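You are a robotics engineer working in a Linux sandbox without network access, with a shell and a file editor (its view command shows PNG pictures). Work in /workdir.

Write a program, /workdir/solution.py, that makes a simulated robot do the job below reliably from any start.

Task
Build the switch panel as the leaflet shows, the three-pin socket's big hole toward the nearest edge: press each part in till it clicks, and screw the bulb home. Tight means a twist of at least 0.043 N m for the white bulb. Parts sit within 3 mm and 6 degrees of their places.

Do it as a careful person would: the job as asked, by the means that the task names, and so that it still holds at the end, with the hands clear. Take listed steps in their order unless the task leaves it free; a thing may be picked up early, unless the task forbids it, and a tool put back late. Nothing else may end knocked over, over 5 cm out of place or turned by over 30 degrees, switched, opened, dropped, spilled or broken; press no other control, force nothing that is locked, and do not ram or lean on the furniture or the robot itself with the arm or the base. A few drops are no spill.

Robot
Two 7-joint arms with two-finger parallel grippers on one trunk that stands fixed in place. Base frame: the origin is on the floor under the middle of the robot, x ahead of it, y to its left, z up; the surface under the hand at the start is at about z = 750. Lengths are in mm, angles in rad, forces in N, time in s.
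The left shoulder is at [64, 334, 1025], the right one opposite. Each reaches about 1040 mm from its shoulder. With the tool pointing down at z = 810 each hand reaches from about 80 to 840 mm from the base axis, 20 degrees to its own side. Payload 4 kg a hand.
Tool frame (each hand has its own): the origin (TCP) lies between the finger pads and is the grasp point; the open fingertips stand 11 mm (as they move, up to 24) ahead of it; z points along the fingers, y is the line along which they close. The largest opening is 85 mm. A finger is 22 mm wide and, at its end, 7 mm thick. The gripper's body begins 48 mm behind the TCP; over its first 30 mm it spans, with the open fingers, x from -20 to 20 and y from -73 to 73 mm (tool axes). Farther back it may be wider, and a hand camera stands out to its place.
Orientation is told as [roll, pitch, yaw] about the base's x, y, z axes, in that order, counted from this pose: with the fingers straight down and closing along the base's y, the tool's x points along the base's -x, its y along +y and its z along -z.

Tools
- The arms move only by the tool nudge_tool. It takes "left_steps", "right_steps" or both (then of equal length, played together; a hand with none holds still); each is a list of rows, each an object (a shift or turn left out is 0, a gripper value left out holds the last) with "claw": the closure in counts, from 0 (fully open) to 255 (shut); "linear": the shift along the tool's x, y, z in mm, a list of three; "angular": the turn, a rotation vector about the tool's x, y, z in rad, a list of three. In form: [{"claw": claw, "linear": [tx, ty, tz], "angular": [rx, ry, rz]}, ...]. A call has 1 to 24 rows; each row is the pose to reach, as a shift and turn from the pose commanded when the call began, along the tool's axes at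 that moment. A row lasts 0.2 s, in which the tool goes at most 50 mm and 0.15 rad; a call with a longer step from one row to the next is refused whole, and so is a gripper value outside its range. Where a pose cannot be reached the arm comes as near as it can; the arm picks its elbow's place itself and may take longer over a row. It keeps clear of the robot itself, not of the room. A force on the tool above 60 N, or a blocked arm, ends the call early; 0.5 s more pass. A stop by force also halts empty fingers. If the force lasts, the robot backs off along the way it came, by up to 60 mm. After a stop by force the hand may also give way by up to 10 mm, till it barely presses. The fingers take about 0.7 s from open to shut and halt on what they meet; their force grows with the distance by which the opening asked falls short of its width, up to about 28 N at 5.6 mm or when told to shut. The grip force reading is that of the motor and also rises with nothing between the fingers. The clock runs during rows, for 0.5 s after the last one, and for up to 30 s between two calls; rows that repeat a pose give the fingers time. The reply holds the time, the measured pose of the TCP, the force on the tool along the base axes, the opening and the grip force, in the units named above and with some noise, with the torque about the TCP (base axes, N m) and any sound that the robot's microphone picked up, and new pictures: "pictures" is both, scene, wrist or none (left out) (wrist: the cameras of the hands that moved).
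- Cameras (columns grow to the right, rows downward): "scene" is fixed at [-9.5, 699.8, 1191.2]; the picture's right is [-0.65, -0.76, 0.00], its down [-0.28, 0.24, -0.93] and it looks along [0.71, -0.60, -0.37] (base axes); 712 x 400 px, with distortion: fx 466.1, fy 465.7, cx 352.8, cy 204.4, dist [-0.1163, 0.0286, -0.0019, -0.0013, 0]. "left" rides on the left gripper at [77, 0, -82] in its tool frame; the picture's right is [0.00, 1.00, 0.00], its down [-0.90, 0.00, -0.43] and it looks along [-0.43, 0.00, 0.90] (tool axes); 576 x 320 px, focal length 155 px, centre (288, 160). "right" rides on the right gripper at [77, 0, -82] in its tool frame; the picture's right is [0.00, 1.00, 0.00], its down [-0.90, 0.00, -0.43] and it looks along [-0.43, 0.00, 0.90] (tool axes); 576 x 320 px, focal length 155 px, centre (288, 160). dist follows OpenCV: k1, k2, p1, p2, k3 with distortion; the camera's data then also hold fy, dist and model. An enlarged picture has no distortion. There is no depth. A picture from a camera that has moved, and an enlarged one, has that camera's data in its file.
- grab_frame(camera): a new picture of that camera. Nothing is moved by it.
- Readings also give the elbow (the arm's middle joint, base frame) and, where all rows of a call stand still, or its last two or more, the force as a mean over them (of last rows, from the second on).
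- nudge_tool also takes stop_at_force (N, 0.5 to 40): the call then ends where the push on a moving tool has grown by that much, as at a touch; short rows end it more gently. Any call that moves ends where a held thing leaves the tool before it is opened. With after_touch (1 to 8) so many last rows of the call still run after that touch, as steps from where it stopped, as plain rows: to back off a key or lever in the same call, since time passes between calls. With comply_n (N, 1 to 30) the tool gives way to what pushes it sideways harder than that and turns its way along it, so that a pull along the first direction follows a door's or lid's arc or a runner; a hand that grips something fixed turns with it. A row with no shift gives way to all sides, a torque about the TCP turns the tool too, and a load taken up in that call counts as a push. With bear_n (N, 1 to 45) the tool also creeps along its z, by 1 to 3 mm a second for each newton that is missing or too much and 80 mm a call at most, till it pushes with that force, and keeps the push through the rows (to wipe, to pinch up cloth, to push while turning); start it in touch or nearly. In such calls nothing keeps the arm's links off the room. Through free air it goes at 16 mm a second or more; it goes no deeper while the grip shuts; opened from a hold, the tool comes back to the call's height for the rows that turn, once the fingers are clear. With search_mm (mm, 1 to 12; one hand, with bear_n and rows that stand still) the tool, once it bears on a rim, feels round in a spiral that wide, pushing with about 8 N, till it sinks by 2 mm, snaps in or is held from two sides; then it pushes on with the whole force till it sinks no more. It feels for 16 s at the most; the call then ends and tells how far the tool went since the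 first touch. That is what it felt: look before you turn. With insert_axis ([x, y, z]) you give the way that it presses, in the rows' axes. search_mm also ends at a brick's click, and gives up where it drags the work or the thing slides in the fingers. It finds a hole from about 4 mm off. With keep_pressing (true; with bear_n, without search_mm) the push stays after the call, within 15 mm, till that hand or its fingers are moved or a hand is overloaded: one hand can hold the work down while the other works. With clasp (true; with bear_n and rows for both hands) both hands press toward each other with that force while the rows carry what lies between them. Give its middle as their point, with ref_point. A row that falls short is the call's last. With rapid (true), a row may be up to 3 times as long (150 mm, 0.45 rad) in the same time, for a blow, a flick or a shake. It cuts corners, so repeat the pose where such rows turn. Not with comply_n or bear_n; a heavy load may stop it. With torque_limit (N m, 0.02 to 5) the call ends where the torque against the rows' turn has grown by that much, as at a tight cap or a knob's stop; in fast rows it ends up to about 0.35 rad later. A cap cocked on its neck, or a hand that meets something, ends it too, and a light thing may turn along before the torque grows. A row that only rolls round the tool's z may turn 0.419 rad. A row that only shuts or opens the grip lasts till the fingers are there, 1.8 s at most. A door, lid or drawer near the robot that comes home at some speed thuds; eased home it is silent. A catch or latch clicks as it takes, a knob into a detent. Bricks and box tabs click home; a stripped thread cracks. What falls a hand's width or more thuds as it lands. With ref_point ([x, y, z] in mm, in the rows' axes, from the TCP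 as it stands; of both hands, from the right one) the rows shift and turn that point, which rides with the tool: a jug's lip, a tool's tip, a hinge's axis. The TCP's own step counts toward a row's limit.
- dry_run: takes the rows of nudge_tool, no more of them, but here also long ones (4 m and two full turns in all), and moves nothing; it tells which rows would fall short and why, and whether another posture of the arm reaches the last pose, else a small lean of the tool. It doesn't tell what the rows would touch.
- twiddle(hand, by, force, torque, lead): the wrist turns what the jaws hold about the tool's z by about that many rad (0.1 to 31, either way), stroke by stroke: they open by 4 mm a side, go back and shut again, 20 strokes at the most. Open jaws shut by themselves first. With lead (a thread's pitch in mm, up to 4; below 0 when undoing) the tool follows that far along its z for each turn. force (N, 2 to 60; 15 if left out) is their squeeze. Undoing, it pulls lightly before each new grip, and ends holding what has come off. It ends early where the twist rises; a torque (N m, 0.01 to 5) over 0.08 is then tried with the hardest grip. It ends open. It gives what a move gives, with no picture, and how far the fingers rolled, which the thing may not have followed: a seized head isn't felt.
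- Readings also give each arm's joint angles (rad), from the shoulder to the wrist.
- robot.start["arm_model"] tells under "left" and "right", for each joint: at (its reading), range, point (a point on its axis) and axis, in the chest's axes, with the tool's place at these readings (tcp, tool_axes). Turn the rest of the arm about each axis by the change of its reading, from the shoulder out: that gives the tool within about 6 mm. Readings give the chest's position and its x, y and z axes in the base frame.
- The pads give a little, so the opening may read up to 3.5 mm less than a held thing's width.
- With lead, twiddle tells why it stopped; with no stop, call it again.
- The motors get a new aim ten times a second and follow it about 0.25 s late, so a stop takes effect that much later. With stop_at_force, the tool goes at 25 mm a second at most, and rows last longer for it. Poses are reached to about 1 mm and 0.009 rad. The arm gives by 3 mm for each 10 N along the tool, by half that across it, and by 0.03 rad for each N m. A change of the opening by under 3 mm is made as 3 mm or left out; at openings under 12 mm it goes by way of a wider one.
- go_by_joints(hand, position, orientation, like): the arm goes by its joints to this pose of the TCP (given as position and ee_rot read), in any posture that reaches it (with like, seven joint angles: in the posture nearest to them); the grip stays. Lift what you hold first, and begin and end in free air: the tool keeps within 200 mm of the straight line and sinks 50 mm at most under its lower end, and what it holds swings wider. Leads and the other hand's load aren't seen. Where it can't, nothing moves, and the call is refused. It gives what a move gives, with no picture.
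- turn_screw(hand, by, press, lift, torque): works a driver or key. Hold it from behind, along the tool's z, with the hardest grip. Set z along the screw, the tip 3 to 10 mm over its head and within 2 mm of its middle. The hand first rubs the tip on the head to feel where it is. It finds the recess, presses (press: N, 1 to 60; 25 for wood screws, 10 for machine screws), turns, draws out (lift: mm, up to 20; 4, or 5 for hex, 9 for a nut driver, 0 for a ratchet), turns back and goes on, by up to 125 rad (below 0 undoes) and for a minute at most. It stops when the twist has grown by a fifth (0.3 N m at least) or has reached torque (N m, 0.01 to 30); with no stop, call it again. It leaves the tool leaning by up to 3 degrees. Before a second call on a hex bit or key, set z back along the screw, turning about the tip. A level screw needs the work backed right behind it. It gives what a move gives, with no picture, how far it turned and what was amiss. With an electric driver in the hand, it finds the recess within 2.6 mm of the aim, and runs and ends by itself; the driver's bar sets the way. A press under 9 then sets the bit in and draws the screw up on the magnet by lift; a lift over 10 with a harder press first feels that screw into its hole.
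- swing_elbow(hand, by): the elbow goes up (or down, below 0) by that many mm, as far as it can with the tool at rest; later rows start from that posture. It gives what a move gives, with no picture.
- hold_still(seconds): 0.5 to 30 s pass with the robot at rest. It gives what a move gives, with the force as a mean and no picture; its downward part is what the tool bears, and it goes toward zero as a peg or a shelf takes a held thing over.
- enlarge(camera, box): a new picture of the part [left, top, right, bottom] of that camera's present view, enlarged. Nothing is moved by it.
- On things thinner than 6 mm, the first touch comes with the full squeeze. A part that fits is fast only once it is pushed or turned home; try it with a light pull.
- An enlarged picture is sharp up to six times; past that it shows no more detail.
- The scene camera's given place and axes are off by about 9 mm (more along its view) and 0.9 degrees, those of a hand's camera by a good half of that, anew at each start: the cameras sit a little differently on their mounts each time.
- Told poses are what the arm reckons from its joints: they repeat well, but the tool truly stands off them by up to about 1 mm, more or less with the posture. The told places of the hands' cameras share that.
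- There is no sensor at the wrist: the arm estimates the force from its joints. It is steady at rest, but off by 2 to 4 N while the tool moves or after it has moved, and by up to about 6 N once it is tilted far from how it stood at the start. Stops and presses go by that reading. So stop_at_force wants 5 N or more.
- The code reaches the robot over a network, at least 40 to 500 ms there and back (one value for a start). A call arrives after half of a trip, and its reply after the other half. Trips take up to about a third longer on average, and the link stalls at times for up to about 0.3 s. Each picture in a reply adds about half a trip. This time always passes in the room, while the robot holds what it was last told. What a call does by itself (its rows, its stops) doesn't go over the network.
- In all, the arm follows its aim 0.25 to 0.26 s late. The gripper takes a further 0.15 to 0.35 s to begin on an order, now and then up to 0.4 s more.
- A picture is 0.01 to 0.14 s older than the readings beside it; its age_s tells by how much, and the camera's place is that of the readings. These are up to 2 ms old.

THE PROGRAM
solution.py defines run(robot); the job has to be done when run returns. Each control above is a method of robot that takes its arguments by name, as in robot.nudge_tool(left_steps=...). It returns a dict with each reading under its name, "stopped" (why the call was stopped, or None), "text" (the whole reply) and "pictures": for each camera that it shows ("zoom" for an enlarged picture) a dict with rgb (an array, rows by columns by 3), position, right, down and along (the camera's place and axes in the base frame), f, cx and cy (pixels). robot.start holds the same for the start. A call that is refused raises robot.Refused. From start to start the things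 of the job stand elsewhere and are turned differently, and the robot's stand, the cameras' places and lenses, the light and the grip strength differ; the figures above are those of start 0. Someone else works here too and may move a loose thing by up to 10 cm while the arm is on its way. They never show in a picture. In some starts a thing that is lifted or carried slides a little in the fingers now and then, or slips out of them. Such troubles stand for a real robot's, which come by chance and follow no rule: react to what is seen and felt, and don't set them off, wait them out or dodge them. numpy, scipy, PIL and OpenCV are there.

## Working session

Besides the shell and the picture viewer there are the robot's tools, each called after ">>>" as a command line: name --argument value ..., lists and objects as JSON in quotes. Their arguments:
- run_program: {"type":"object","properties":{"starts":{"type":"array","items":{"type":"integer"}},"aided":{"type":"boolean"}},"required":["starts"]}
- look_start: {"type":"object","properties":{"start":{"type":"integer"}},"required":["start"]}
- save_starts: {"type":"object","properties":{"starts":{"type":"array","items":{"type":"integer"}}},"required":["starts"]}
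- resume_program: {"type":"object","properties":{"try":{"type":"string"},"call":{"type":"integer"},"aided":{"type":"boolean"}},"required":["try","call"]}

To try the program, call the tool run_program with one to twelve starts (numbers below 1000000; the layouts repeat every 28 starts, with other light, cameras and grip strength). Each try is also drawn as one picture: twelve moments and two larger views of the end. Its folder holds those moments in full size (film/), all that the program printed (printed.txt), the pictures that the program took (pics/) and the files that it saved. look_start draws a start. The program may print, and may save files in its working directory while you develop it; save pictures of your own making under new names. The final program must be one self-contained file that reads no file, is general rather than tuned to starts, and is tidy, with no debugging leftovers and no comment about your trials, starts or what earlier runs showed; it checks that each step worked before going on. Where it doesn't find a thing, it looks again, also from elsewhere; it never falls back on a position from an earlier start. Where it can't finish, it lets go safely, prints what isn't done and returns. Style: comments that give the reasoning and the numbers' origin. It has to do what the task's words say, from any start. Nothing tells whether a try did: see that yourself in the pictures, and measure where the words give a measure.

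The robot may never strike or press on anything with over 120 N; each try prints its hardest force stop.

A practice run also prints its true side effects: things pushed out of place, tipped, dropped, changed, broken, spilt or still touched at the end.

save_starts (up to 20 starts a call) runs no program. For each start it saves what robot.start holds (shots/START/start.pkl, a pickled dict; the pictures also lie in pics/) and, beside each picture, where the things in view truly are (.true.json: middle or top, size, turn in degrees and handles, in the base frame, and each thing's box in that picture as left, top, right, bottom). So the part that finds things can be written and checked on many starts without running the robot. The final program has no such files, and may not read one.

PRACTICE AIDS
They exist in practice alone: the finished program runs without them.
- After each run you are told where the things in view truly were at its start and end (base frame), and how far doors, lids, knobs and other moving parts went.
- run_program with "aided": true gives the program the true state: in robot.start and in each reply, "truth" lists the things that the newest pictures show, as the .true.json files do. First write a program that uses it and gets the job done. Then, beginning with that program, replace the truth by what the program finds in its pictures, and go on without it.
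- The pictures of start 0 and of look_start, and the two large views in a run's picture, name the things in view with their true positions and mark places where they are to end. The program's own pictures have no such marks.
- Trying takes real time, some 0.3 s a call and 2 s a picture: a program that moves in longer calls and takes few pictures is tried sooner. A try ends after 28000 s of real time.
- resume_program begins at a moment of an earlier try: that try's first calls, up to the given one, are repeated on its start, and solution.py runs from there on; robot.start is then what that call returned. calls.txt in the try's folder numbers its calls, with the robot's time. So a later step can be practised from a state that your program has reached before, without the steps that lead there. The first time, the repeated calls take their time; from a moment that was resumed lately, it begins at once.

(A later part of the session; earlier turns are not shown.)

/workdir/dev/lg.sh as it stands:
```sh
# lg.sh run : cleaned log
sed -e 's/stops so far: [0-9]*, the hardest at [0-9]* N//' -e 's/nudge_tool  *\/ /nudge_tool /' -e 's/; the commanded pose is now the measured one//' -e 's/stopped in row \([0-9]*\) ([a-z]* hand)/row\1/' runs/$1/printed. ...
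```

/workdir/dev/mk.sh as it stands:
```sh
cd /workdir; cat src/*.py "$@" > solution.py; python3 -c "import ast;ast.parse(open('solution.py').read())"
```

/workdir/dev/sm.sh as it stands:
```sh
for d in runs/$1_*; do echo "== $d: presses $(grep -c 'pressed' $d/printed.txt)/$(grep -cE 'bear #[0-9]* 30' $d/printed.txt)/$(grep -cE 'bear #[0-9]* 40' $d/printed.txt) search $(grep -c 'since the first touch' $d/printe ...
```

View /workdir/view/m.png

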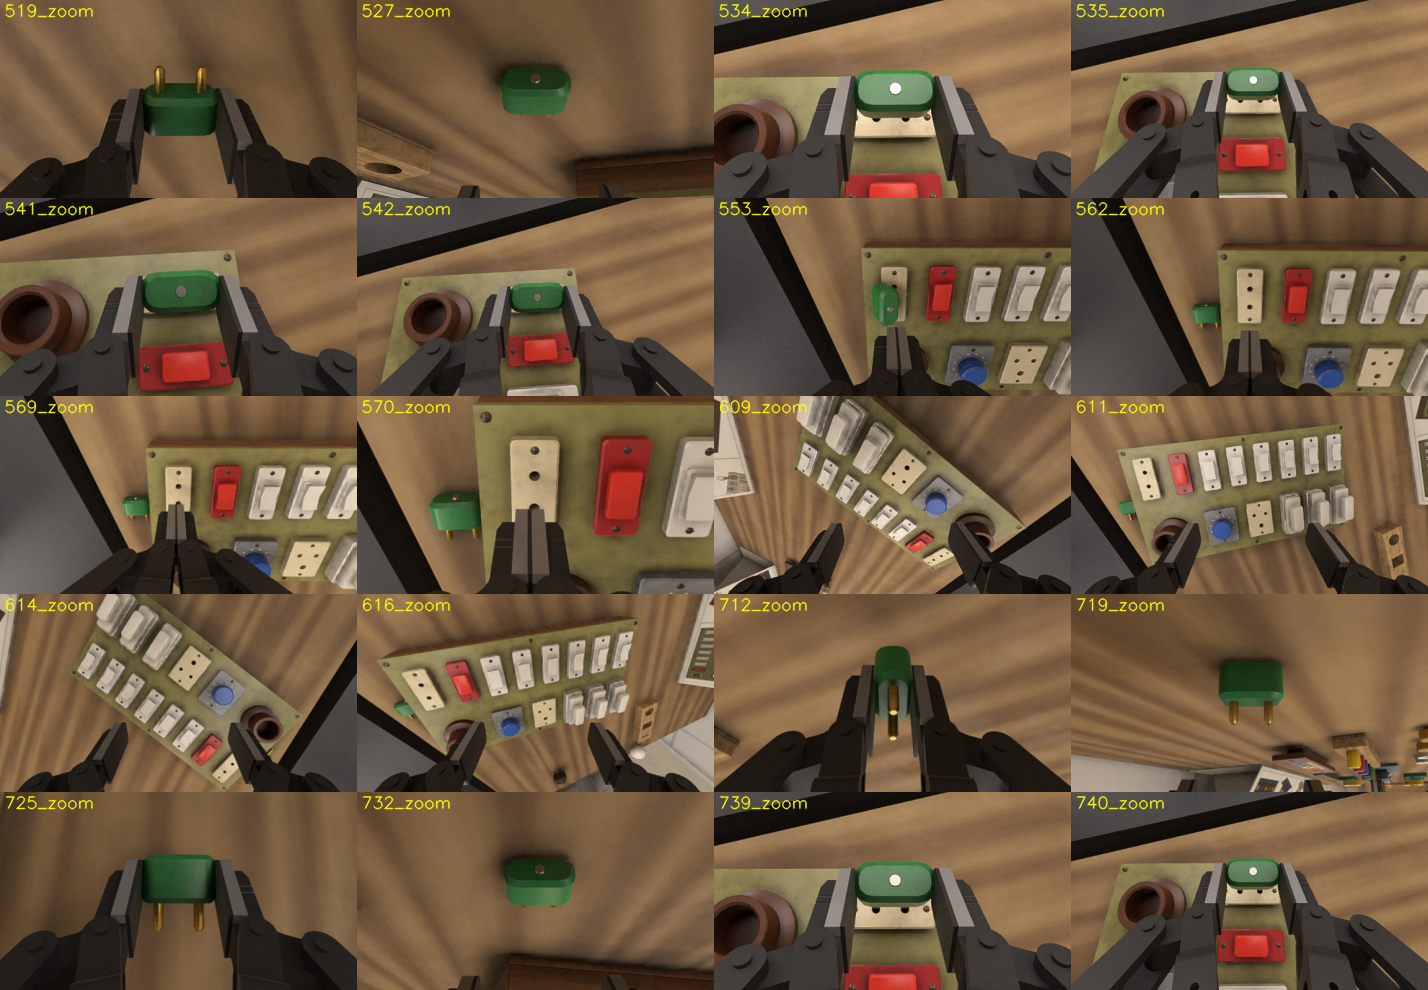

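```bash
cd /workdir && sh dev/mk.sh dev/dbg.py
```

```text
(no output)
```

>>> run_program --starts '[123,131,132,133,134,135,136,137,138,139]' --aided true

```text
start 123: the program ran to its end; ended at 1726 s after 809 calls; force stops 0; side effects: none; picture: runs/036_start123/film.png
truly, at the start (base frame, mm): switch panel box middle [429.0, -32.0, 777.0], turned 166.0 degrees; white switch middle [434.0, 169.0, 762.0], turned 80.0 degrees; white switch middle [316.0, 170.0, 762.0], turned -22.0 degrees; white switch middle [596.0, 296.0, 762.0], turned 125.0 degrees; white switch middle [501.0, 143.0, 762.0], turned -176.0 degrees; white switch middle [794.0, 349.0, 762.0], turned 30.0 degrees; white switch middle [703.0, 341.0, 762.0], turned -22.0 degrees; porcelain fuse middle [604.0, 207.0, 762.0], turned 166.0 degrees; porcelain fuse middle [704.0, 69.0, 762.0], turned -71.0 degrees; porcelain fuse middle [513.0, 271.0, 762.0], turned -109.0 degrees; red indicator middle [721.0, -114.0, 762.0], turned 139.0 degrees; two-pin socket middle [678.0, -49.0, 762.0], turned -101.0 degrees; three-pin socket middle [505.0, -236.0, 762.0], turned -109.0 degrees; fan regulator middle [548.0, -373.0, 767.0], turned -105.0 degrees; batten holder middle [786.0, -346.0, 772.0], turned -40.0 degrees; blue knob middle [716.0, -197.0, 758.0], turned -84.0 degrees
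truly, at the end (base frame, mm): switch panel box middle [428.0, -28.0, 777.0], turned 166.0 degrees; white switch middle [502.0, 0.0, 791.0], turned 166.0 degrees; white switch middle [386.0, 30.0, 791.0], turned 165.0 degrees; white switch middle [541.0, -10.0, 791.0], turned 166.0 degrees; white switch middle [580.0, -20.0, 791.0], turned 166.0 degrees; white switch middle [425.0, 20.0, 791.0], turned -14.0 degrees; white switch middle [464.0, 11.0, 791.0], turned 166.0 degrees; porcelain fuse middle [519.0, -95.0, 811.0], turned 166.0 degrees; porcelain fuse middle [478.0, -84.0, 811.0], turned 166.0 degrees; porcelain fuse middle [560.0, -105.0, 811.0], turned 166.0 degrees; red indicator middle [348.0, 40.0, 790.0], turned -14.0 degrees; two-pin socket middle [304.0, 51.0, 788.0], turned -14.0 degrees; three-pin socket middle [427.0, -71.0, 788.0], turned 166.0 degrees; fan regulator middle [367.0, -56.0, 794.0], turned -14.0 degrees; batten holder middle [296.0, -38.0, 802.0], turned 76.0 degrees; blue knob middle [367.0, -56.0, 809.0], turned 82.0 degrees
.....................................................................................................................................................................................................................................................................................................................................................................................................................................................................................................................................................................................................................................................................................................................................................................................................................................................................................................................................................................................................................................................................................................................................................................................................................................................................................................................................................................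..............................................................................................................................................................................................................................................................................................................................................................................................................................................................................................................................................................................................................................................................................................................................................................................................................................................................................................................................................................................................................................................................................................................................................................................................................................

start 131: the program ran to its end; ended at 1233 s after 588 calls; force stops 0; side effects: none; picture: runs/036_start131/film.png
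truly, at the start (base frame, mm): switch panel box middle [484.0, -16.0, 777.0], turned 74.0 degrees; white switch middle [717.0, -44.0, 762.0], turned 40.0 degrees; white switch middle [694.0, 309.0, 762.0], turned -153.0 degrees; white switch middle [659.0, 422.0, 762.0], turned 79.0 degrees; white switch middle [885.0, 284.0, 762.0], turned 142.0 degrees; white switch middle [682.0, 127.0, 762.0], turned -78.0 degrees; white switch middle [517.0, 325.0, 762.0], turned -47.0 degrees; porcelain fuse middle [683.0, 36.0, 762.0], turned -141.0 degrees; porcelain fuse middle [537.0, 223.0, 762.0], turned 152.0 degrees; porcelain fuse middle [784.0, 150.0, 762.0], turned -147.0 degrees; red indicator middle [821.0, -350.0, 762.0], turned -32.0 degrees; two-pin socket middle [409.0, -379.0, 762.0], turned 13.0 degrees; three-pin socket middle [636.0, -337.0, 762.0], turned 38.0 degrees; fan regulator middle [690.0, -152.0, 767.0], turned -154.0 degrees; batten holder middle [929.0, -410.0, 772.0], turned 23.0 degrees; blue knob middle [521.0, -272.0, 758.0], turned 140.0 degrees
truly, at the end (base frame, mm): switch panel box middle [484.0, -16.0, 777.0], turned 74.0 degrees; white switch middle [544.0, 25.0, 791.0], turned -106.0 degrees; white switch middle [489.0, -168.0, 791.0], turned 75.0 degrees; white switch middle [511.0, -91.0, 791.0], turned 74.0 degrees; white switch middle [500.0, -129.0, 791.0], turned 74.0 degrees; white switch middle [522.0, -52.0, 791.0], turned 74.0 degrees; white switch middle [533.0, -14.0, 791.0], turned 74.0 degrees; porcelain fuse middle [427.0, -64.0, 811.0], turned 74.0 degrees; porcelain fuse middle [415.0, -105.0, 811.0], turned 74.0 degrees; porcelain fuse middle [404.0, -145.0, 811.0], turned 74.0 degrees; red indicator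 middle [554.0, 63.0, 790.0], turned -106.0 degrees; two-pin socket middle [566.0, 107.0, 788.0], turned 74.0 degrees; three-pin socket middle [441.0, -14.0, 788.0], turned 74.0 degrees; fan regulator middle [458.0, 46.0, 794.0], turned -106.0 degrees; batten holder middle [478.0, 117.0, 802.0], turned 165.0 degrees; blue knob middle [458.0, 46.0, 809.0], turned -146.0 degrees
....................................................................................................................................................................................................................................................................................................................................................................................................................................................................................................................................................................................................................................................................................................................................................................................................................................................................................................................................................................................................................................................................................................................................................................................................................................................................................................................................................................................................................................................................................................................................................................................................................................................................................................................................................................................................................................................................................................................................................................................................................................................................................................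...............................................................................................................................................................................................................................................................................................................................................................................................................................................................................................

start 132: the program ran to its end; ended at 1498 s after 619 calls; force stops 0; side effects: none; picture: runs/036_start132/film.png
truly, at the start (base frame, mm): switch panel box middle [648.0, 10.0, 777.0], turned -90.0 degrees; white switch middle [689.0, 425.0, 762.0], turned -150.0 degrees; white switch middle [413.0, 345.0, 762.0], turned -70.0 degrees; white switch middle [559.0, 323.0, 762.0], turned -16.0 degrees; white switch middle [485.0, 250.0, 762.0], turned 170.0 degrees; white switch middle [751.0, 269.0, 762.0], turned 145.0 degrees; white switch middle [582.0, 239.0, 762.0], turned 77.0 degrees; porcelain fuse middle [389.0, 176.0, 762.0], turned 97.0 degrees; porcelain fuse middle [660.0, 311.0, 762.0], turned -168.0 degrees; porcelain fuse middle [488.0, 429.0, 762.0], turned -122.0 degrees; red indicator middle [782.0, -22.0, 762.0], turned -17.0 degrees; two-pin socket middle [444.0, -150.0, 762.0], turned 96.0 degrees; three-pin socket middle [916.0, -279.0, 762.0], turned -35.0 degrees; fan regulator middle [482.0, 45.0, 767.0], turned -105.0 degrees; batten holder middle [595.0, -273.0, 772.0], turned -15.0 degrees; blue knob middle [480.0, -202.0, 758.0], turned -70.0 degrees
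truly, at the end (base frame, mm): switch panel box middle [647.0, 10.0, 777.0], turned -90.0 degrees; white switch middle [601.0, -45.0, 791.0], turned 91.0 degrees; white switch middle [601.0, 155.0, 791.0], turned 90.0 degrees; white switch middle [601.0, 35.0, 791.0], turned -90.0 degrees; white switch middle [601.0, -5.0, 791.0], turned 90.0 degrees; white switch middle [601.0, 115.0, 791.0], turned -89.0 degrees; white switch middle [601.0, 75.0, 791.0], turned -90.0 degrees; porcelain fuse middle [688.0, 156.0, 811.0], turned -90.0 degrees; porcelain fuse middle [689.0, 72.0, 811.0], turned -90.0 degrees; porcelain fuse middle [688.0, 114.0, 811.0], turned 90.0 degrees; red indicator middle [602.0, -85.0, 790.0], turned 90.0 degrees; two-pin socket middle [602.0, -130.0, 788.0], turned -90.0 degrees; three-pin socket middle [689.0, 20.0, 788.0], turned -90.0 degrees; fan regulator middle [689.0, -42.0, 794.0], turned 90.0 degrees; batten holder middle [690.0, -116.0, 802.0], turned -89.0 degrees; blue knob middle [689.0, -42.0, 809.0], turned -56.0 degrees
.......................................................................................................................................................................................................................................................................................................................................................................................................................................................................................................................................................................................................................................................................................................................................................................................................................................................................................................................................................................................................................................................................................................................................................................................................................................................................................................................................................................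............................................................................................................................................................................................................................................................................................................................................................................................................................................................................................................................................................................................................................................................................................................................................................................................................................................................................................................................................................................................................................................................................................................................................................................................................................

start 133: the program ran to its end; ended at 1312 s after 639 calls; force stops 0; side effects: none; picture: runs/036_start133/film.png
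truly, at the start (base frame, mm): switch panel box middle [598.0, 10.0, 777.0], turned -90.0 degrees; white switch middle [416.0, -52.0, 762.0], turned -34.0 degrees; white switch middle [735.0, 104.0, 762.0], turned -30.0 degrees; white switch middle [604.0, 332.0, 762.0], turned -112.0 degrees; white switch middle [703.0, 386.0, 762.0], turned 65.0 degrees; white switch middle [550.0, 251.0, 762.0], turned -30.0 degrees; white switch middle [641.0, 257.0, 762.0], turned 32.0 degrees; porcelain fuse middle [717.0, 251.0, 762.0], turned -178.0 degrees; porcelain fuse middle [404.0, 161.0, 762.0], turned -124.0 degrees; porcelain fuse middle [319.0, 256.0, 762.0], turned -81.0 degrees; red indicator middle [732.0, -113.0, 762.0], turned 19.0 degrees; two-pin socket middle [561.0, -378.0, 762.0], turned 99.0 degrees; three-pin socket middle [863.0, -261.0, 762.0], turned 146.0 degrees; fan regulator middle [482.0, -379.0, 767.0], turned -105.0 degrees; batten holder middle [316.0, -241.0, 772.0], turned 42.0 degrees; blue knob middle [518.0, -293.0, 758.0], turned -10.0 degrees
truly, at the end (base frame, mm): switch panel box middle [596.0, 11.0, 777.0], turned -89.0 degrees; white switch middle [549.0, 76.0, 791.0], turned -89.0 degrees; white switch middle [549.0, 116.0, 791.0], turned -89.0 degrees; white switch middle [548.0, 156.0, 791.0], turned 91.0 degrees; white switch middle [551.0, -4.0, 791.0], turned 91.0 degrees; white switch middle [550.0, 36.0, 791.0], turned -89.0 degrees; white switch middle [551.0, -44.0, 791.0], turned 91.0 degrees; porcelain fuse middle [637.0, 74.0, 811.0], turned 90.0 degrees; porcelain fuse middle [636.0, 158.0, 811.0], turned 90.0 degrees; porcelain fuse middle [637.0, 116.0, 811.0], turned 91.0 degrees; red indicator middle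 [552.0, -84.0, 790.0], turned -89.0 degrees; two-pin socket middle [552.0, -129.0, 788.0], turned -89.0 degrees; three-pin socket middle [638.0, 22.0, 788.0], turned -89.0 degrees; fan regulator middle [639.0, -40.0, 794.0], turned 91.0 degrees; batten holder middle [640.0, -114.0, 802.0], turned -179.0 degrees; blue knob middle [639.0, -40.0, 809.0], turned -99.0 degrees
........................................................................................................................................................................................................................................................................................................................................................................................................................................................................................................................................................................................................................................................................................................................................................................................................................................................................................................................................................................................................................................................................................................................................................................................................................................................................................................................................................................................................................................................................................................................................................................................................................................................................................................................................................................................................................................................................................................................................................................................................................................................................................................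...........................................................................................................................................................................................................................................................................................................................................................................................................................................................................................

start 134: the program ran to its end; ended at 1168 s after 595 calls; force stops 0; side effects: none; picture: runs/036_start134/film.png
truly, at the start (base frame, mm): switch panel box middle [566.0, 91.0, 777.0], turned -90.0 degrees; white switch middle [744.0, 376.0, 762.0], turned -31.0 degrees; white switch middle [407.0, 379.0, 762.0], turned -125.0 degrees; white switch middle [503.0, 467.0, 762.0], turned -28.0 degrees; white switch middle [709.0, 106.0, 762.0], turned 100.0 degrees; white switch middle [383.0, 31.0, 762.0], turned -124.0 degrees; white switch middle [640.0, 472.0, 762.0], turned -114.0 degrees; porcelain fuse middle [665.0, 388.0, 762.0], turned 50.0 degrees; porcelain fuse middle [829.0, 372.0, 762.0], turned -132.0 degrees; porcelain fuse middle [296.0, 204.0, 762.0], turned 28.0 degrees; red indicator middle [421.0, -195.0, 762.0], turned -70.0 degrees; two-pin socket middle [368.0, -278.0, 762.0], turned -154.0 degrees; three-pin socket middle [538.0, -351.0, 762.0], turned 91.0 degrees; fan regulator middle [615.0, -233.0, 767.0], turned 163.0 degrees; batten holder middle [661.0, -376.0, 772.0], turned -17.0 degrees; blue knob middle [317.0, -197.0, 758.0], turned -95.0 degrees
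truly, at the end (base frame, mm): switch panel box middle [566.0, 91.0, 777.0], turned -90.0 degrees; white switch middle [521.0, 36.0, 791.0], turned 90.0 degrees; white switch middle [521.0, 76.0, 791.0], turned 90.0 degrees; white switch middle [520.0, 236.0, 791.0], turned 90.0 degrees; white switch middle [521.0, 196.0, 791.0], turned -90.0 degrees; white switch middle [521.0, 156.0, 791.0], turned -90.0 degrees; white switch middle [521.0, 116.0, 791.0], turned -90.0 degrees; porcelain fuse middle [608.0, 195.0, 811.0], turned -91.0 degrees; porcelain fuse middle [608.0, 153.0, 811.0], turned 90.0 degrees; porcelain fuse middle [608.0, 237.0, 811.0], turned -90.0 degrees; red indicator middle [521.0, -4.0, 790.0], turned -90.0 degrees; two-pin socket middle [521.0, -49.0, 788.0], turned 90.0 degrees; three-pin socket middle [608.0, 101.0, 788.0], turned -90.0 degrees; fan regulator middle [609.0, 39.0, 794.0], turned 90.0 degrees; batten holder middle [609.0, -35.0, 802.0], turned 180.0 degrees; blue knob middle [609.0, 39.0, 809.0], turned 175.0 degrees
.........................................................................................................................................................................................................................................................................................................................................................................................................................................................................................................................................................................................................................................................................................................................................................................................................................................................................................................................................................................................................................................................................................................................................................................................................................................................................................................................................................................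..........................................................................................................................................................................................................................................................................................................................................................................................................................................................................................................................................................................................................................................................................................................................................................................................................................................................................................................................................................................................................................................................................................................................................................................................................................

start 135: the program ran to its end; ended at 1588 s after 751 calls; force stops 0; side effects: none; picture: runs/036_start135/film.png
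truly, at the start (base frame, mm): switch panel box middle [598.0, 60.0, 777.0], turned -90.0 degrees; white switch middle [377.0, 158.0, 762.0], turned 5.0 degrees; white switch middle [399.0, 360.0, 762.0], turned 160.0 degrees; white switch middle [745.0, 373.0, 762.0], turned 3.0 degrees; white switch middle [743.0, -9.0, 762.0], turned 146.0 degrees; white switch middle [486.0, 505.0, 762.0], turned 106.0 degrees; white switch middle [445.0, 116.0, 762.0], turned 176.0 degrees; porcelain fuse middle [732.0, 134.0, 762.0], turned 20.0 degrees; porcelain fuse middle [616.0, 303.0, 762.0], turned -66.0 degrees; porcelain fuse middle [554.0, 400.0, 762.0], turned -100.0 degrees; red indicator middle [624.0, -168.0, 762.0], turned 17.0 degrees; two-pin socket middle [463.0, -184.0, 762.0], turned -119.0 degrees; three-pin socket middle [502.0, -362.0, 762.0], turned 116.0 degrees; fan regulator middle [446.0, 2.0, 767.0], turned -71.0 degrees; batten holder middle [614.0, -367.0, 772.0], turned -173.0 degrees; blue knob middle [533.0, -288.0, 758.0], turned 106.0 degrees
truly, at the end (base frame, mm): switch panel box middle [596.0, 60.0, 777.0], turned -90.0 degrees; white switch middle [550.0, 125.0, 791.0], turned -90.0 degrees; white switch middle [550.0, 205.0, 791.0], turned 90.0 degrees; white switch middle [550.0, 85.0, 791.0], turned -89.0 degrees; white switch middle [550.0, 165.0, 791.0], turned -90.0 degrees; white switch middle [551.0, 45.0, 791.0], turned 90.0 degrees; white switch middle [551.0, 5.0, 791.0], turned 90.0 degrees; porcelain fuse middle [637.0, 164.0, 811.0], turned 91.0 degrees; porcelain fuse middle [638.0, 122.0, 811.0], turned 91.0 degrees; porcelain fuse middle [637.0, 206.0, 811.0], turned -91.0 degrees; red indicator middle [551.0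, -35.0, 790.0], turned -89.0 degrees; two-pin socket middle [551.0, -80.0, 788.0], turned 90.0 degrees; three-pin socket middle [638.0, 71.0, 788.0], turned -90.0 degrees; fan regulator middle [638.0, 9.0, 794.0], turned 90.0 degrees; batten holder middle [639.0, -65.0, 802.0], turned 0.0 degrees; blue knob middle [638.0, 9.0, 809.0], turned 16.0 degrees
..........................................................................................................................................................................................................................................................................................................................................................................................................................................................................................................................................................................................................................................................................................................................................................................................................................................................................................................................................................................................................................................................................................................................................................................................................................................................................................................................................................................................................................................................................................................................................................................................................................................................................................................................................................................................................................................................................................................................................................................................................................................................................................................................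.........................................................................................................................................................................................................................................................................................................................................................................................................................................................................

start 136: the program ran to its end; ended at 1194 s after 566 calls; force stops 0; side effects: none; picture: runs/036_start136/film.png
truly, at the start (base frame, mm): switch panel box middle [648.0, -40.0, 777.0], turned -90.0 degrees; white switch middle [684.0, 192.0, 762.0], turned -178.0 degrees; white switch middle [479.0, -7.0, 762.0], turned -82.0 degrees; white switch middle [857.0, 258.0, 762.0], turned -7.0 degrees; white switch middle [638.0, 182.0, 762.0], turned -6.0 degrees; white switch middle [486.0, 158.0, 762.0], turned 167.0 degrees; white switch middle [715.0, 321.0, 762.0], turned 145.0 degrees; porcelain fuse middle [753.0, 190.0, 762.0], turned -36.0 degrees; porcelain fuse middle [416.0, 357.0, 762.0], turned 53.0 degrees; porcelain fuse middle [606.0, 383.0, 762.0], turned 138.0 degrees; red indicator middle [573.0, -440.0, 762.0], turned 115.0 degrees; two-pin socket middle [436.0, -153.0, 762.0], turned -36.0 degrees; three-pin socket middle [500.0, -303.0, 762.0], turned -74.0 degrees; fan regulator middle [833.0, -373.0, 767.0], turned 71.0 degrees; batten holder middle [652.0, -279.0, 772.0], turned -92.0 degrees; blue knob middle [714.0, -468.0, 758.0], turned -68.0 degrees
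truly, at the end (base frame, mm): switch panel box middle [646.0, -39.0, 777.0], turned -89.0 degrees; white switch middle [600.0, -15.0, 791.0], turned -89.0 degrees; white switch middle [601.0, -55.0, 791.0], turned 91.0 degrees; white switch middle [599.0, 65.0, 791.0], turned -89.0 degrees; white switch middle [600.0, 25.0, 791.0], turned -89.0 degrees; white switch middle [598.0, 105.0, 791.0], turned 91.0 degrees; white switch middle [602.0, -95.0, 791.0], turned 91.0 degrees; porcelain fuse middle [687.0, 23.0, 811.0], turned 91.0 degrees; porcelain fuse middle [686.0, 66.0, 811.0], turned 90.0 degrees; porcelain fuse middle [686.0, 108.0, 811.0], turned 92.0 degrees; red indicator middle [602.0, -135.0, 790.0], turned -89.0 degrees; two-pin socket middle [603.0, -180.0, 788.0], turned 91.0 degrees; three-pin socket middle [688.0, -28.0, 788.0], turned -89.0 degrees; fan regulator middle [689.0, -90.0, 794.0], turned 91.0 degrees; batten holder middle [691.0, -164.0, 802.0], turned 90.0 degrees; blue knob middle [689.0, -90.0, 809.0], turned -158.0 degrees
......................................................................................................................................................................................................................................................................................................................................................................................................................................................................................................................................................................................................................................................................................................................................................................................................................................................................................................................................................................................................................................................................................................................................................................................................................................................................................................................................................................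.............................................................................................................................................................................................................................................................................................................................................................................................................................................................................................................................................................................................................................................................................................................................................................................................................................................................................................................................................................................................................................................................................................................................................................................................................................

start 137: the program ran to its end; ended at 1303 s after 603 calls; force stops 0; side effects: none; picture: runs/036_start137/film.png
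truly, at the start (base frame, mm): switch panel box middle [557.0, 94.0, 777.0], turned -18.0 degrees; white switch middle [527.0, 316.0, 762.0], turned -90.0 degrees; white switch middle [695.0, 461.0, 762.0], turned -115.0 degrees; white switch middle [433.0, 430.0, 762.0], turned -15.0 degrees; white switch middle [682.0, 309.0, 762.0], turned 162.0 degrees; white switch middle [830.0, 493.0, 762.0], turned -19.0 degrees; white switch middle [499.0, 514.0, 762.0], turned 25.0 degrees; porcelain fuse middle [850.0, 331.0, 762.0], turned -73.0 degrees; porcelain fuse middle [674.0, 378.0, 762.0], turned 85.0 degrees; porcelain fuse middle [377.0, 291.0, 762.0], turned 2.0 degrees; red indicator middle [607.0, -97.0, 764.0], turned -75.0 degrees; two-pin socket middle [533.0, -202.0, 762.0], turned 15.0 degrees; three-pin socket middle [464.0, -104.0, 762.0], turned -135.0 degrees; fan regulator middle [443.0, -244.0, 767.0], turned -105.0 degrees; batten holder middle [832.0, -294.0, 772.0], turned -8.0 degrees; blue knob middle [634.0, -184.0, 758.0], turned 43.0 degrees
truly, at the end (base frame, mm): switch panel box middle [554.0, 95.0, 777.0], turned -18.0 degrees; white switch middle [440.0, 83.0, 791.0], turned -18.0 degrees; white switch middle [593.0, 35.0, 791.0], turned 162.0 degrees; white switch middle [517.0, 59.0, 791.0], turned 162.0 degrees; white switch middle [555.0, 47.0, 791.0], turned 162.0 degrees; white switch middle [402.0, 95.0, 791.0], turned -17.0 degrees; white switch middle [478.0, 71.0, 791.0], turned -18.0 degrees; porcelain fuse middle [508.0, 154.0, 811.0], turned 161.0 degrees; porcelain fuse middle [428.0, 179.0, 811.0], turned 162.0 degrees; porcelain fuse middle [468.0, 167.0, 811.0], turned 162.0 degrees; red indicator middle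 [631.0, 23.0, 791.0], turned 162.0 degrees; two-pin socket middle [674.0, 9.0, 788.0], turned -18.0 degrees; three-pin socket middle [557.0, 138.0, 788.0], turned -18.0 degrees; fan regulator middle [617.0, 119.0, 794.0], turned 162.0 degrees; batten holder middle [687.0, 97.0, 802.0], turned -19.0 degrees; blue knob middle [617.0, 119.0, 809.0], turned -5.0 degrees
..............................................................................................................................................................................................................................................................................................................................................................................................................................................................................................................................................................................................................................................................................................................................................................................................................................................................................................................................................................................................................................................................................................................................................................................................................................................................................................................................................................................................................................................................................................................................................................................................................................................................................................................................................................................................................................................................................................................................................................................................................................................................................................................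.....................................................................................................................................................................................................................................................................................................................................................................................................................................................................................

start 138: the program ran to its end; ended at 1292 s after 652 calls; force stops 0; side effects: none; picture: runs/036_start138/film.png
truly, at the start (base frame, mm): switch panel box middle [598.0, -90.0, 777.0], turned -90.0 degrees; white switch middle [711.0, 196.0, 762.0], turned -149.0 degrees; white switch middle [543.0, 261.0, 762.0], turned -78.0 degrees; white switch middle [633.0, 164.0, 762.0], turned -105.0 degrees; white switch middle [737.0, 10.0, 762.0], turned -133.0 degrees; white switch middle [372.0, 150.0, 762.0], turned -4.0 degrees; white switch middle [429.0, 56.0, 762.0], turned 128.0 degrees; porcelain fuse middle [453.0, -103.0, 762.0], turned -111.0 degrees; porcelain fuse middle [426.0, -28.0, 762.0], turned -116.0 degrees; porcelain fuse middle [527.0, 157.0, 762.0], turned 85.0 degrees; red indicator middle [395.0, -512.0, 762.0], turned -65.0 degrees; two-pin socket middle [553.0, -320.0, 762.0], turned -116.0 degrees; three-pin socket middle [582.0, -497.0, 762.0], turned 169.0 degrees; fan regulator middle [453.0, -290.0, 767.0], turned 27.0 degrees; batten holder middle [835.0, -455.0, 772.0], turned -68.0 degrees; blue knob middle [483.0, -515.0, 758.0], turned -72.0 degrees
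truly, at the end (base frame, mm): switch panel box middle [598.0, -90.0, 777.0], turned -90.0 degrees; white switch middle [553.0, -145.0, 791.0], turned -90.0 degrees; white switch middle [553.0, -105.0, 791.0], turned 90.0 degrees; white switch middle [553.0, 55.0, 791.0], turned 90.0 degrees; white switch middle [553.0, 15.0, 791.0], turned -90.0 degrees; white switch middle [553.0, -65.0, 791.0], turned -90.0 degrees; white switch middle [553.0, -25.0, 791.0], turned -90.0 degrees; porcelain fuse middle [640.0, 15.0, 811.0], turned -90.0 degrees; porcelain fuse middle [640.0, -27.0, 811.0], turned 90.0 degrees; porcelain fuse middle [640.0, 56.0, 811.0], turned 90.0 degrees; red indicator middle [553.0, -185.0, 790.0], turned -90.0 degrees; two-pin socket middle [552.0, -230.0, 788.0], turned 90.0 degrees; three-pin socket middle [640.0, -80.0, 788.0], turned -90.0 degrees; fan regulator middle [640.0, -142.0, 794.0], turned -90.0 degrees; batten holder middle [640.0, -216.0, 802.0], turned -90.0 degrees; blue knob middle [640.0, -142.0, 809.0], turned -162.0 degrees
..............................................................................................................................................................................................................................................................................................................................................................................................................................................................................................................................................................................................................................................................................................................................................................................................................................................................................................................................................................................................................................................................................................................................................................................................................................................................................................................................................................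.....................................................................................................................................................................................................................................................................................................................................................................................................................................................................................................................................................................................................................................................................................................................................................................................................................................................................................................................................................................................................................................................................................................................................................................................................................................

start 139: the program ran to its end; ended at 1721 s after 738 calls; force stops 0; side effects: none; picture: runs/036_start139/film.png
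truly, at the start (base frame, mm): switch panel box middle [461.0, -7.0, 777.0], turned 19.0 degrees; white switch middle [650.0, 199.0, 762.0], turned -12.0 degrees; white switch middle [711.0, 155.0, 762.0], turned 152.0 degrees; white switch middle [787.0, 249.0, 762.0], turned -109.0 degrees; white switch middle [728.0, 39.0, 762.0], turned 1.0 degrees; white switch middle [543.0, 265.0, 762.0], turned 27.0 degrees; white switch middle [522.0, 349.0, 762.0], turned 75.0 degrees; porcelain fuse middle [443.0, 256.0, 762.0], turned -122.0 degrees; porcelain fuse middle [675.0, 335.0, 762.0], turned 163.0 degrees; porcelain fuse middle [565.0, 176.0, 762.0], turned 112.0 degrees; red indicator middle [451.0, -213.0, 762.0], turned 5.0 degrees; two-pin socket middle [587.0, -474.0, 762.0], turned 109.0 degrees; three-pin socket middle [297.0, -212.0, 762.0], turned 33.0 degrees; fan regulator middle [494.0, -319.0, 767.0], turned 130.0 degrees; batten holder middle [713.0, -464.0, 772.0], turned -43.0 degrees; blue knob middle [500.0, -202.0, 758.0], turned -84.0 degrees
truly, at the end (base frame, mm): switch panel box middle [461.0, -6.0, 777.0], turned 19.0 degrees; white switch middle [377.0, -84.0, 791.0], turned 19.0 degrees; white switch middle [490.0, -45.0, 791.0], turned 19.0 degrees; white switch middle [452.0, -58.0, 791.0], turned 19.0 degrees; white switch middle [339.0, -97.0, 791.0], turned 19.0 degrees; white switch middle [528.0, -32.0, 791.0], turned -161.0 degrees; white switch middle [414.0, -71.0, 791.0], turned 19.0 degrees; porcelain fuse middle [389.0, 13.0, 811.0], turned 19.0 degrees; porcelain fuse middle [349.0, 0.0, 811.0], turned 19.0 degrees; porcelain fuse middle [309.0, -14.0, 811.0], turned 19.0 degrees; red indicator middle [566.0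, -19.0, 790.0], turned 19.0 degrees; two-pin socket middle [608.0, -5.0, 788.0], turned -161.0 degrees; three-pin socket middle [438.0, 30.0, 788.0], turned 19.0 degrees; fan regulator middle [496.0, 50.0, 794.0], turned 19.0 degrees; batten holder middle [566.0, 74.0, 802.0], turned -71.0 degrees; blue knob middle [496.0, 50.0, 809.0], turned -64.0 degrees
.......................................................................................................................................................................................................................................................................................................................................................................................................................................................................................................................................................................................................................................................................................................................................................................................................................................................................................................................................................................................................................................................................................................................................................................................................................................................................................................................................................................................................................................................................................................................................................................................................................................................................................................................................................................................................................................................................................................................................................................................................................................................................................................................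............................................................................................................................................................................................................................................................................................................................................................................................................................................................................
```

```bash
cd /workdir && sh dev/mk.sh; sh dev/sm.sh 036 14
```

```text
== runs/036_start123: presses 6/0/0 search 11 askew 0 thud 0 The panel is built.
LA: the fuse isn't where it was seen
  NEW [('fuse', [541.0, 351.0, 763.0], -0.26)]
LA: the right arm was stopped on its way: stopped in row 13 (right hand): the held thing left the tool; the commanded pose is now 
  NEW [('white switch', [611.0, 255.0, 761.0], 0.19)]
LA: the red indicator doesn't come up
  NEW [('red indicator', [539.0, -299.0, 762.0], 0.19)]
== runs/036_start131: presses 9/0/0 search 11 askew 0 thud 0 The panel is built.
      #167 go_by_joints 
LA: the white switch isn't where it was seen
  NEW [('bulb', [597.0, -385.0, 762.0], 0.21), ('white switch', [492.0, 273.0, 762.0], 0.19)]
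== runs/036_start132: presses 10/0/0 search 12 askew 0 thud 0 The panel is built.
LA: the fuse isn't in the fingers
  NEW [('fuse', [442.0, 503.0, 764.0], -0.26)]
  t=491 #213 DRAG three-pin socket right [ 916.1 -278.4  766.5] 39 [-37.6 -13.7   0. ]
== runs/036_start133: presses 12/1/0 search 13 askew 0 thud 0 The panel is built.
  t=922 #476 DRAG green plug right [ 822.4 -345.5  758.9] 19 [-91.9 -77.1   0. ]
LA: the green plug isn't where it was seen
  NEW [('green plug', [804.0, -361.0, 759.0], -0.0)]
== runs/036_start134: presses 12/2/2 search 11 askew 0 thud 0 The panel is built.
LA: the green plug isn't in its place
  NEW [('green plug', [519.0, -37.0, 804.0], 0.0)]
== runs/036_start135: presses 11/1/1 search 12 askew 0 thud 0 The panel is built.
  SURVEY #78 17 missing ['green plug']
LA: the fuse isn't where it was seen
  NEW [('bulb', [676.0, -404.0, 762.0], 0.21), ('fuse', [647.0, 383.0, 763.0], -0.26), ('green plug', [849.0, -198.0, 759.0], 0.0)
  t=1101 #543 DRAG green plug right [ 849.1 -198.4  759.1] 29 [-75.2 -27.4   0. ]
LA: the green plug isn't where it was seen
  NEW [('green plug', [824.0, -207.0, 759.0], -0.0)]
  t=1182 #596 DRAG green plug right [ 824.4 -206.9  759. ] 19 [-40.  -69.3   0. ]
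LA: the green plug isn't where it was seen
  NEW [('green plug', [804.0, -245.0, 759.0], 0.0)]
== runs/036_start136: presses 9/0/0 search 13 askew 0 thud 0 The panel is built.
== runs/036_start137: presses 7/0/0 search 11 askew 0 thud 0 The panel is built.
LA: the white switch isn't in the fingers
  NEW [('white switch', [345.0, -24.0, 762.0], 0.19)]
  t=1017 #509 DRAG green plug right [791.4 -85.8 759.1] 19 [-30.6  25.7   0. ]
== runs/036_start138: presses 9/0/0 search 12 askew 0 thud 0 The panel is built.
LA: the fuse isn't where it was seen
  NEW [('fuse', [332.0, 64.0, 763.0], -0.26)]
LA: the fingers met something over the fuse
== runs/036_start139: presses 11/2/2 search 13 askew 0 thud 0 The panel is built.
LA: the left arm was stopped on its way: stopped in row 8 (left hand): the held thing left the tool; the commanded pose is now the
  NEW [('white switch', [635.0, 191.0, 762.0], 0.19)]
LA: there is no room for the red indicator
  NEW [('red indicator', [523.0, -299.0, 763.0], -1.0)]
LA: the green plug isn't in its place
  NEW [('green plug', [732.0, -49.0, 759.0], -0.0)]
```

```bash
cd /workdir && for s in 134 139; do echo == $s; sh dev/lg.sh 036_start$s 190 | awk '/t=.*green plug/{f=1} f{print} /isn.t in its place/{exit}' | tail -32; done
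```

```text
== 134
    fit123 see_part q 0.81 [357.9   4.8 759.3] [ 0.  -0.1  0.3 -0.1 -0.  -0.3] 
    line #422 9 z 775.4 err [-0.3 -0.2 -0.1] 0.4 deg F [ 0.4 -0.9 -0.2] w 52.1
    fit124 see_held q 0.52 [520.5 -50.2 848. ] [-0.3 -0.7 -0.1  0.2 -0.1 -0. ] 
    fit125 see_held q 0.57 [520.4 -50.3 848.7] [-0.3 -0.7  0.7  1.  -0.1  0. ] 
    fit126 see_held q 0.67 [520.8 -47.5 845.2] [ 0.1 -1.8  0.3  6.6  0.   0. ] 
    fit127 see_panel q 0.93 [566.7  90.1 791.6] [ 0.3 -0.2 -0.4  0.   0.   0. ] E [ 0.7 -0.9  0.1] 0
    line #430  z 844.2 err [ 0.1  0.4 -0.8] 0.4 deg F [ 1.6 -0.3  0.1] w 35.9
    line #431 14 z 839.0 err [0.3 0.2 5. ] 0.2 deg F [ 0.1 -2.  10.2] w 35.9
      #432 nudge_tool the right tool went since the first touch: [0.3, -10.1, -9.8] / row10: it sank and bears again, or is held from two sides
    bear #432 10 ['search_mm'] z 829.3 d [  0.1 -10.4  -9.7] 3.0 deg F [ 1.4 -1.7  2.4] w 35.9
    fit128 see_held q 0.55 [523.3 -59.2 847.8] [ 0.6  0.6  0.2 -0.   0.1  0.1] 
    fit129 see_held q 0.56 [523.3 -59.  848.3] [0.5 0.9 0.7 1.  0.1 0.2] 
    fit130 see_held q 0.71 [523.7 -57.9 844.5] [ 0.7 -1.5  0.6  2.4  0.2  0.2] 
    fit131 see_panel q 0.90 [566.6  90.4 791.6] [-0.1  0.3 -0.4  0.   0.  -0. ] E [ 0.6 -0.6  0.1] 0
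    line #437  z 848.2 err [-0.1  0.2 -0.5] 0.0 deg F [ 1.9 -2.4 -0.3] w 35.9
    line #438 14 z 837.8 err [-0.4 -0.1  0.1] 0.1 deg F [ 1.1 -1.5 -1.1] w 35.9
    bear #439 20 ['comply_n'] z 836.9 d [ 0.3  0.8 -0.9] 0.7 deg F [-0.7 -1.6 19.6] w 35.9
    fit132 see_panel q 0.89 [566.7  90.8 791.6] [ 0.1  0.3 -0.4  0.  -0.1 -0. ] E [ 0.7 -0.2  0.1] 0
    line #445 6 z 845.4 err [-0.5  0.1 -0.3] 0.6 deg F [ 1.5 -2.4 -0.9] w 0.0
    bear #446 20 ['comply_n'] z 833.2 d [  1.4  -3.8 -12.2] 0.7 deg F [ 0.3 -8.8 18.2] w 0.0
    bear #447 30 ['comply_n'] z 824.2 d [ 0.  -2.9 -9. ] 1.7 deg F [ 2.7 -3.7 30.4] w 0.0
    bear #448 40 ['comply_n'] z 824.2 d [-0.2 -0.2  0. ] 0.5 deg F [ 3.2 -2.9 39.1] w 0.0
    pressed right 2
    fit133 see_panel q 0.87 [567.7  89.9 792. ] [ 1.  -0.9 -0.   0.1 -0.   0.1] E [ 1.7 -1.1  0.5] 0
    line #454 6 z 847.4 err [-0.2  0.2 -0.2] 0.2 deg F [ 0.5 -0.5 -0.8] w 0.0
    bear #455 20 ['comply_n'] z 831.2 d [  0.5  -0.6 -16.2] 1.2 deg F [-2.4 -3.9 20.1] w 0.0
    bear #456 30 ['comply_n'] z 828.3 d [-0.3 -2.4 -2.9] 1.0 deg F [-1.4 -2.4 30.1] w 0.0
    bear #457 40 ['comply_n'] z 827.9 d [-0.2 -0.3 -0.4] 1.1 deg F [ 0.2 -3.1 39.5] w 0.0
    pressed right 8v
    fit134 see_panel q 0.81 [567.7  89.7 791.7] [-0.  -0.2 -0.3  0.  -0.  -0. ] E [ 1.7 -1.3  0.3] 0
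    fit135 see_seated q 0.00 [521.9 -50.4 804.8] [ 0.   0.   0.6 -0.2  0.1 -0. ] E [ 0.9 -1.4 21.3] 0
Looking again: the green plug isn't in its place
== 139
  t=1264 #575 green plug right [ 676.6 -306.4  772.2] 0 > 0 (140, -46, 8) w 36 short 0.0 cost 0.0  slack 16
    fit133 see_part q 0.96 [ 678.  -306.1  772.9] [ 1.4  0.3  0.7  0.1 -1.7 -1.3] 
    line #579 9 z 802.2 err [-0.5  0.4  0.1] 0.3 deg F [-1.1  0.8 -0.7] w 52.0
    fit134 see_held q 0.89 [609.4  -5.5 846.7] [ 0.8 -0.1 -1.1 -0.   0.2 -0. ] 
    fit135 see_held q 0.90 [609.   -5.6 846.6] [ 0.4 -0.3 -1.2 -0.8  2.3 -0.1] 
    fit136 see_panel q 0.87 [460.9  -7.3 791.5] [ 0.4 -0.2 -0.5  0.   0.   0. ] E [-0.1 -0.3  0.1] -0
    line #586  z 847.0 err [0.  0.4 0.6] 0.4 deg F [-0.7 -1.3 -1.6] w 35.9
    line #587 14 z 845.4 err [ 1.3  1.  10. ] 0.4 deg F [-2.  -1.3  9.8] w 35.9
      #588 nudge_tool the right tool went since the first touch: [3.8, -0.3, -5.5] / row10: it sank and bears again, or is held from two sides
    bear #588 10 ['search_mm'] z 839.7 d [ 3.8 -0.4 -5.7] 0.7 deg F [-0.6 -0.5 -1.3] w 35.9
    bear #589 20 ['comply_n'] z 837.3 d [ 3.2  1.5 -2.4] 0.5 deg F [-2.2 -1.1 20. ] w 35.9
    bear #590 20 WIGGLE z 831.5 d [ 3.8  0.3 -5.8] 1.7 deg F [ 1.6  1.4 18.5] w 35.9
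    fit137 see_panel q 0.79 [460.5  -7.2 791.5] [-0.4  0.1 -0.5  0.   0.  -0. ] E [-0.5 -0.2 -0. ] -0
    fit138 see_panel q 0.79 [460.5  -7.2 791.5] [-0.4  0.1 -0.5  0.   0.  -0. ] E [-0.5 -0.2 -0. ] -0
    fit139 see_panel q 0.79 [460.5  -7.2 791.5] [-0.4  0.1 -0.5  0.   0.  -0. ] E [-0.5 -0.2 -0. ] -0
    line #596 6 z 845.6 err [ 0.2  0.7 -0. ] 0.4 deg F [-1.5 -0.5 -0.7] w 0.0
    bear #597 20 ['comply_n'] z 823.0 d [  0.2   0.3 -22.6] 0.6 deg F [-5.2 -0.2 19.4] w 0.0
    bear #598 30 ['comply_n'] z 822.9 d [-0.2 -0.1 -0.1] 0.6 deg F [-4.1  0.2 30.5] w 0.0
    bear #599 40 ['comply_n'] z 822.9 d [-0.2 -0.1  0. ] 0.4 deg F [-3.1  0.2 39.8] w 0.0
    pressed right 1
    fit140 see_panel q 0.88 [460.7  -7.2 791.8] [ 0.2  0.  -0.2  0.   0.  -0.1] E [-0.3 -0.1  0.3] -0
    line #605 6 z 846.2 err [ 0.  -0.5  0.2] 0.2 deg F [-0.3  0.2 -0.9] w 0.0
    bear #606 20 ['comply_n'] z 823.1 d [ -0.3   0.4 -23.1] 0.4 deg F [-1.  -0.5 17.5] w 0.0
    bear #607 30 ['comply_n'] z 823.1 d [-0.1  0.   0. ] 0.4 deg F [-0.7 -0.7 29.1] w 0.0
    bear #608 40 ['comply_n'] z 823.1 d [-0.1  0.   0. ] 0.1 deg F [-0.4 -0.7 40.1] w 0.0
    pressed right 1
    fit141 see_panel q 0.85 [461.   -7.1 791.7] [ 0.3  0.1 -0.3  0.   0.   0. ] E [-0.  -0.1  0.2] -0
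    fit142 see_seated q 0.00 [608.3  -5.3 801. ] [-0.   0.  -0.1  0.  -0.  -0. ] E [ 0.3 -0.3 17.5] -0
Looking again: the green plug isn't in its place
```

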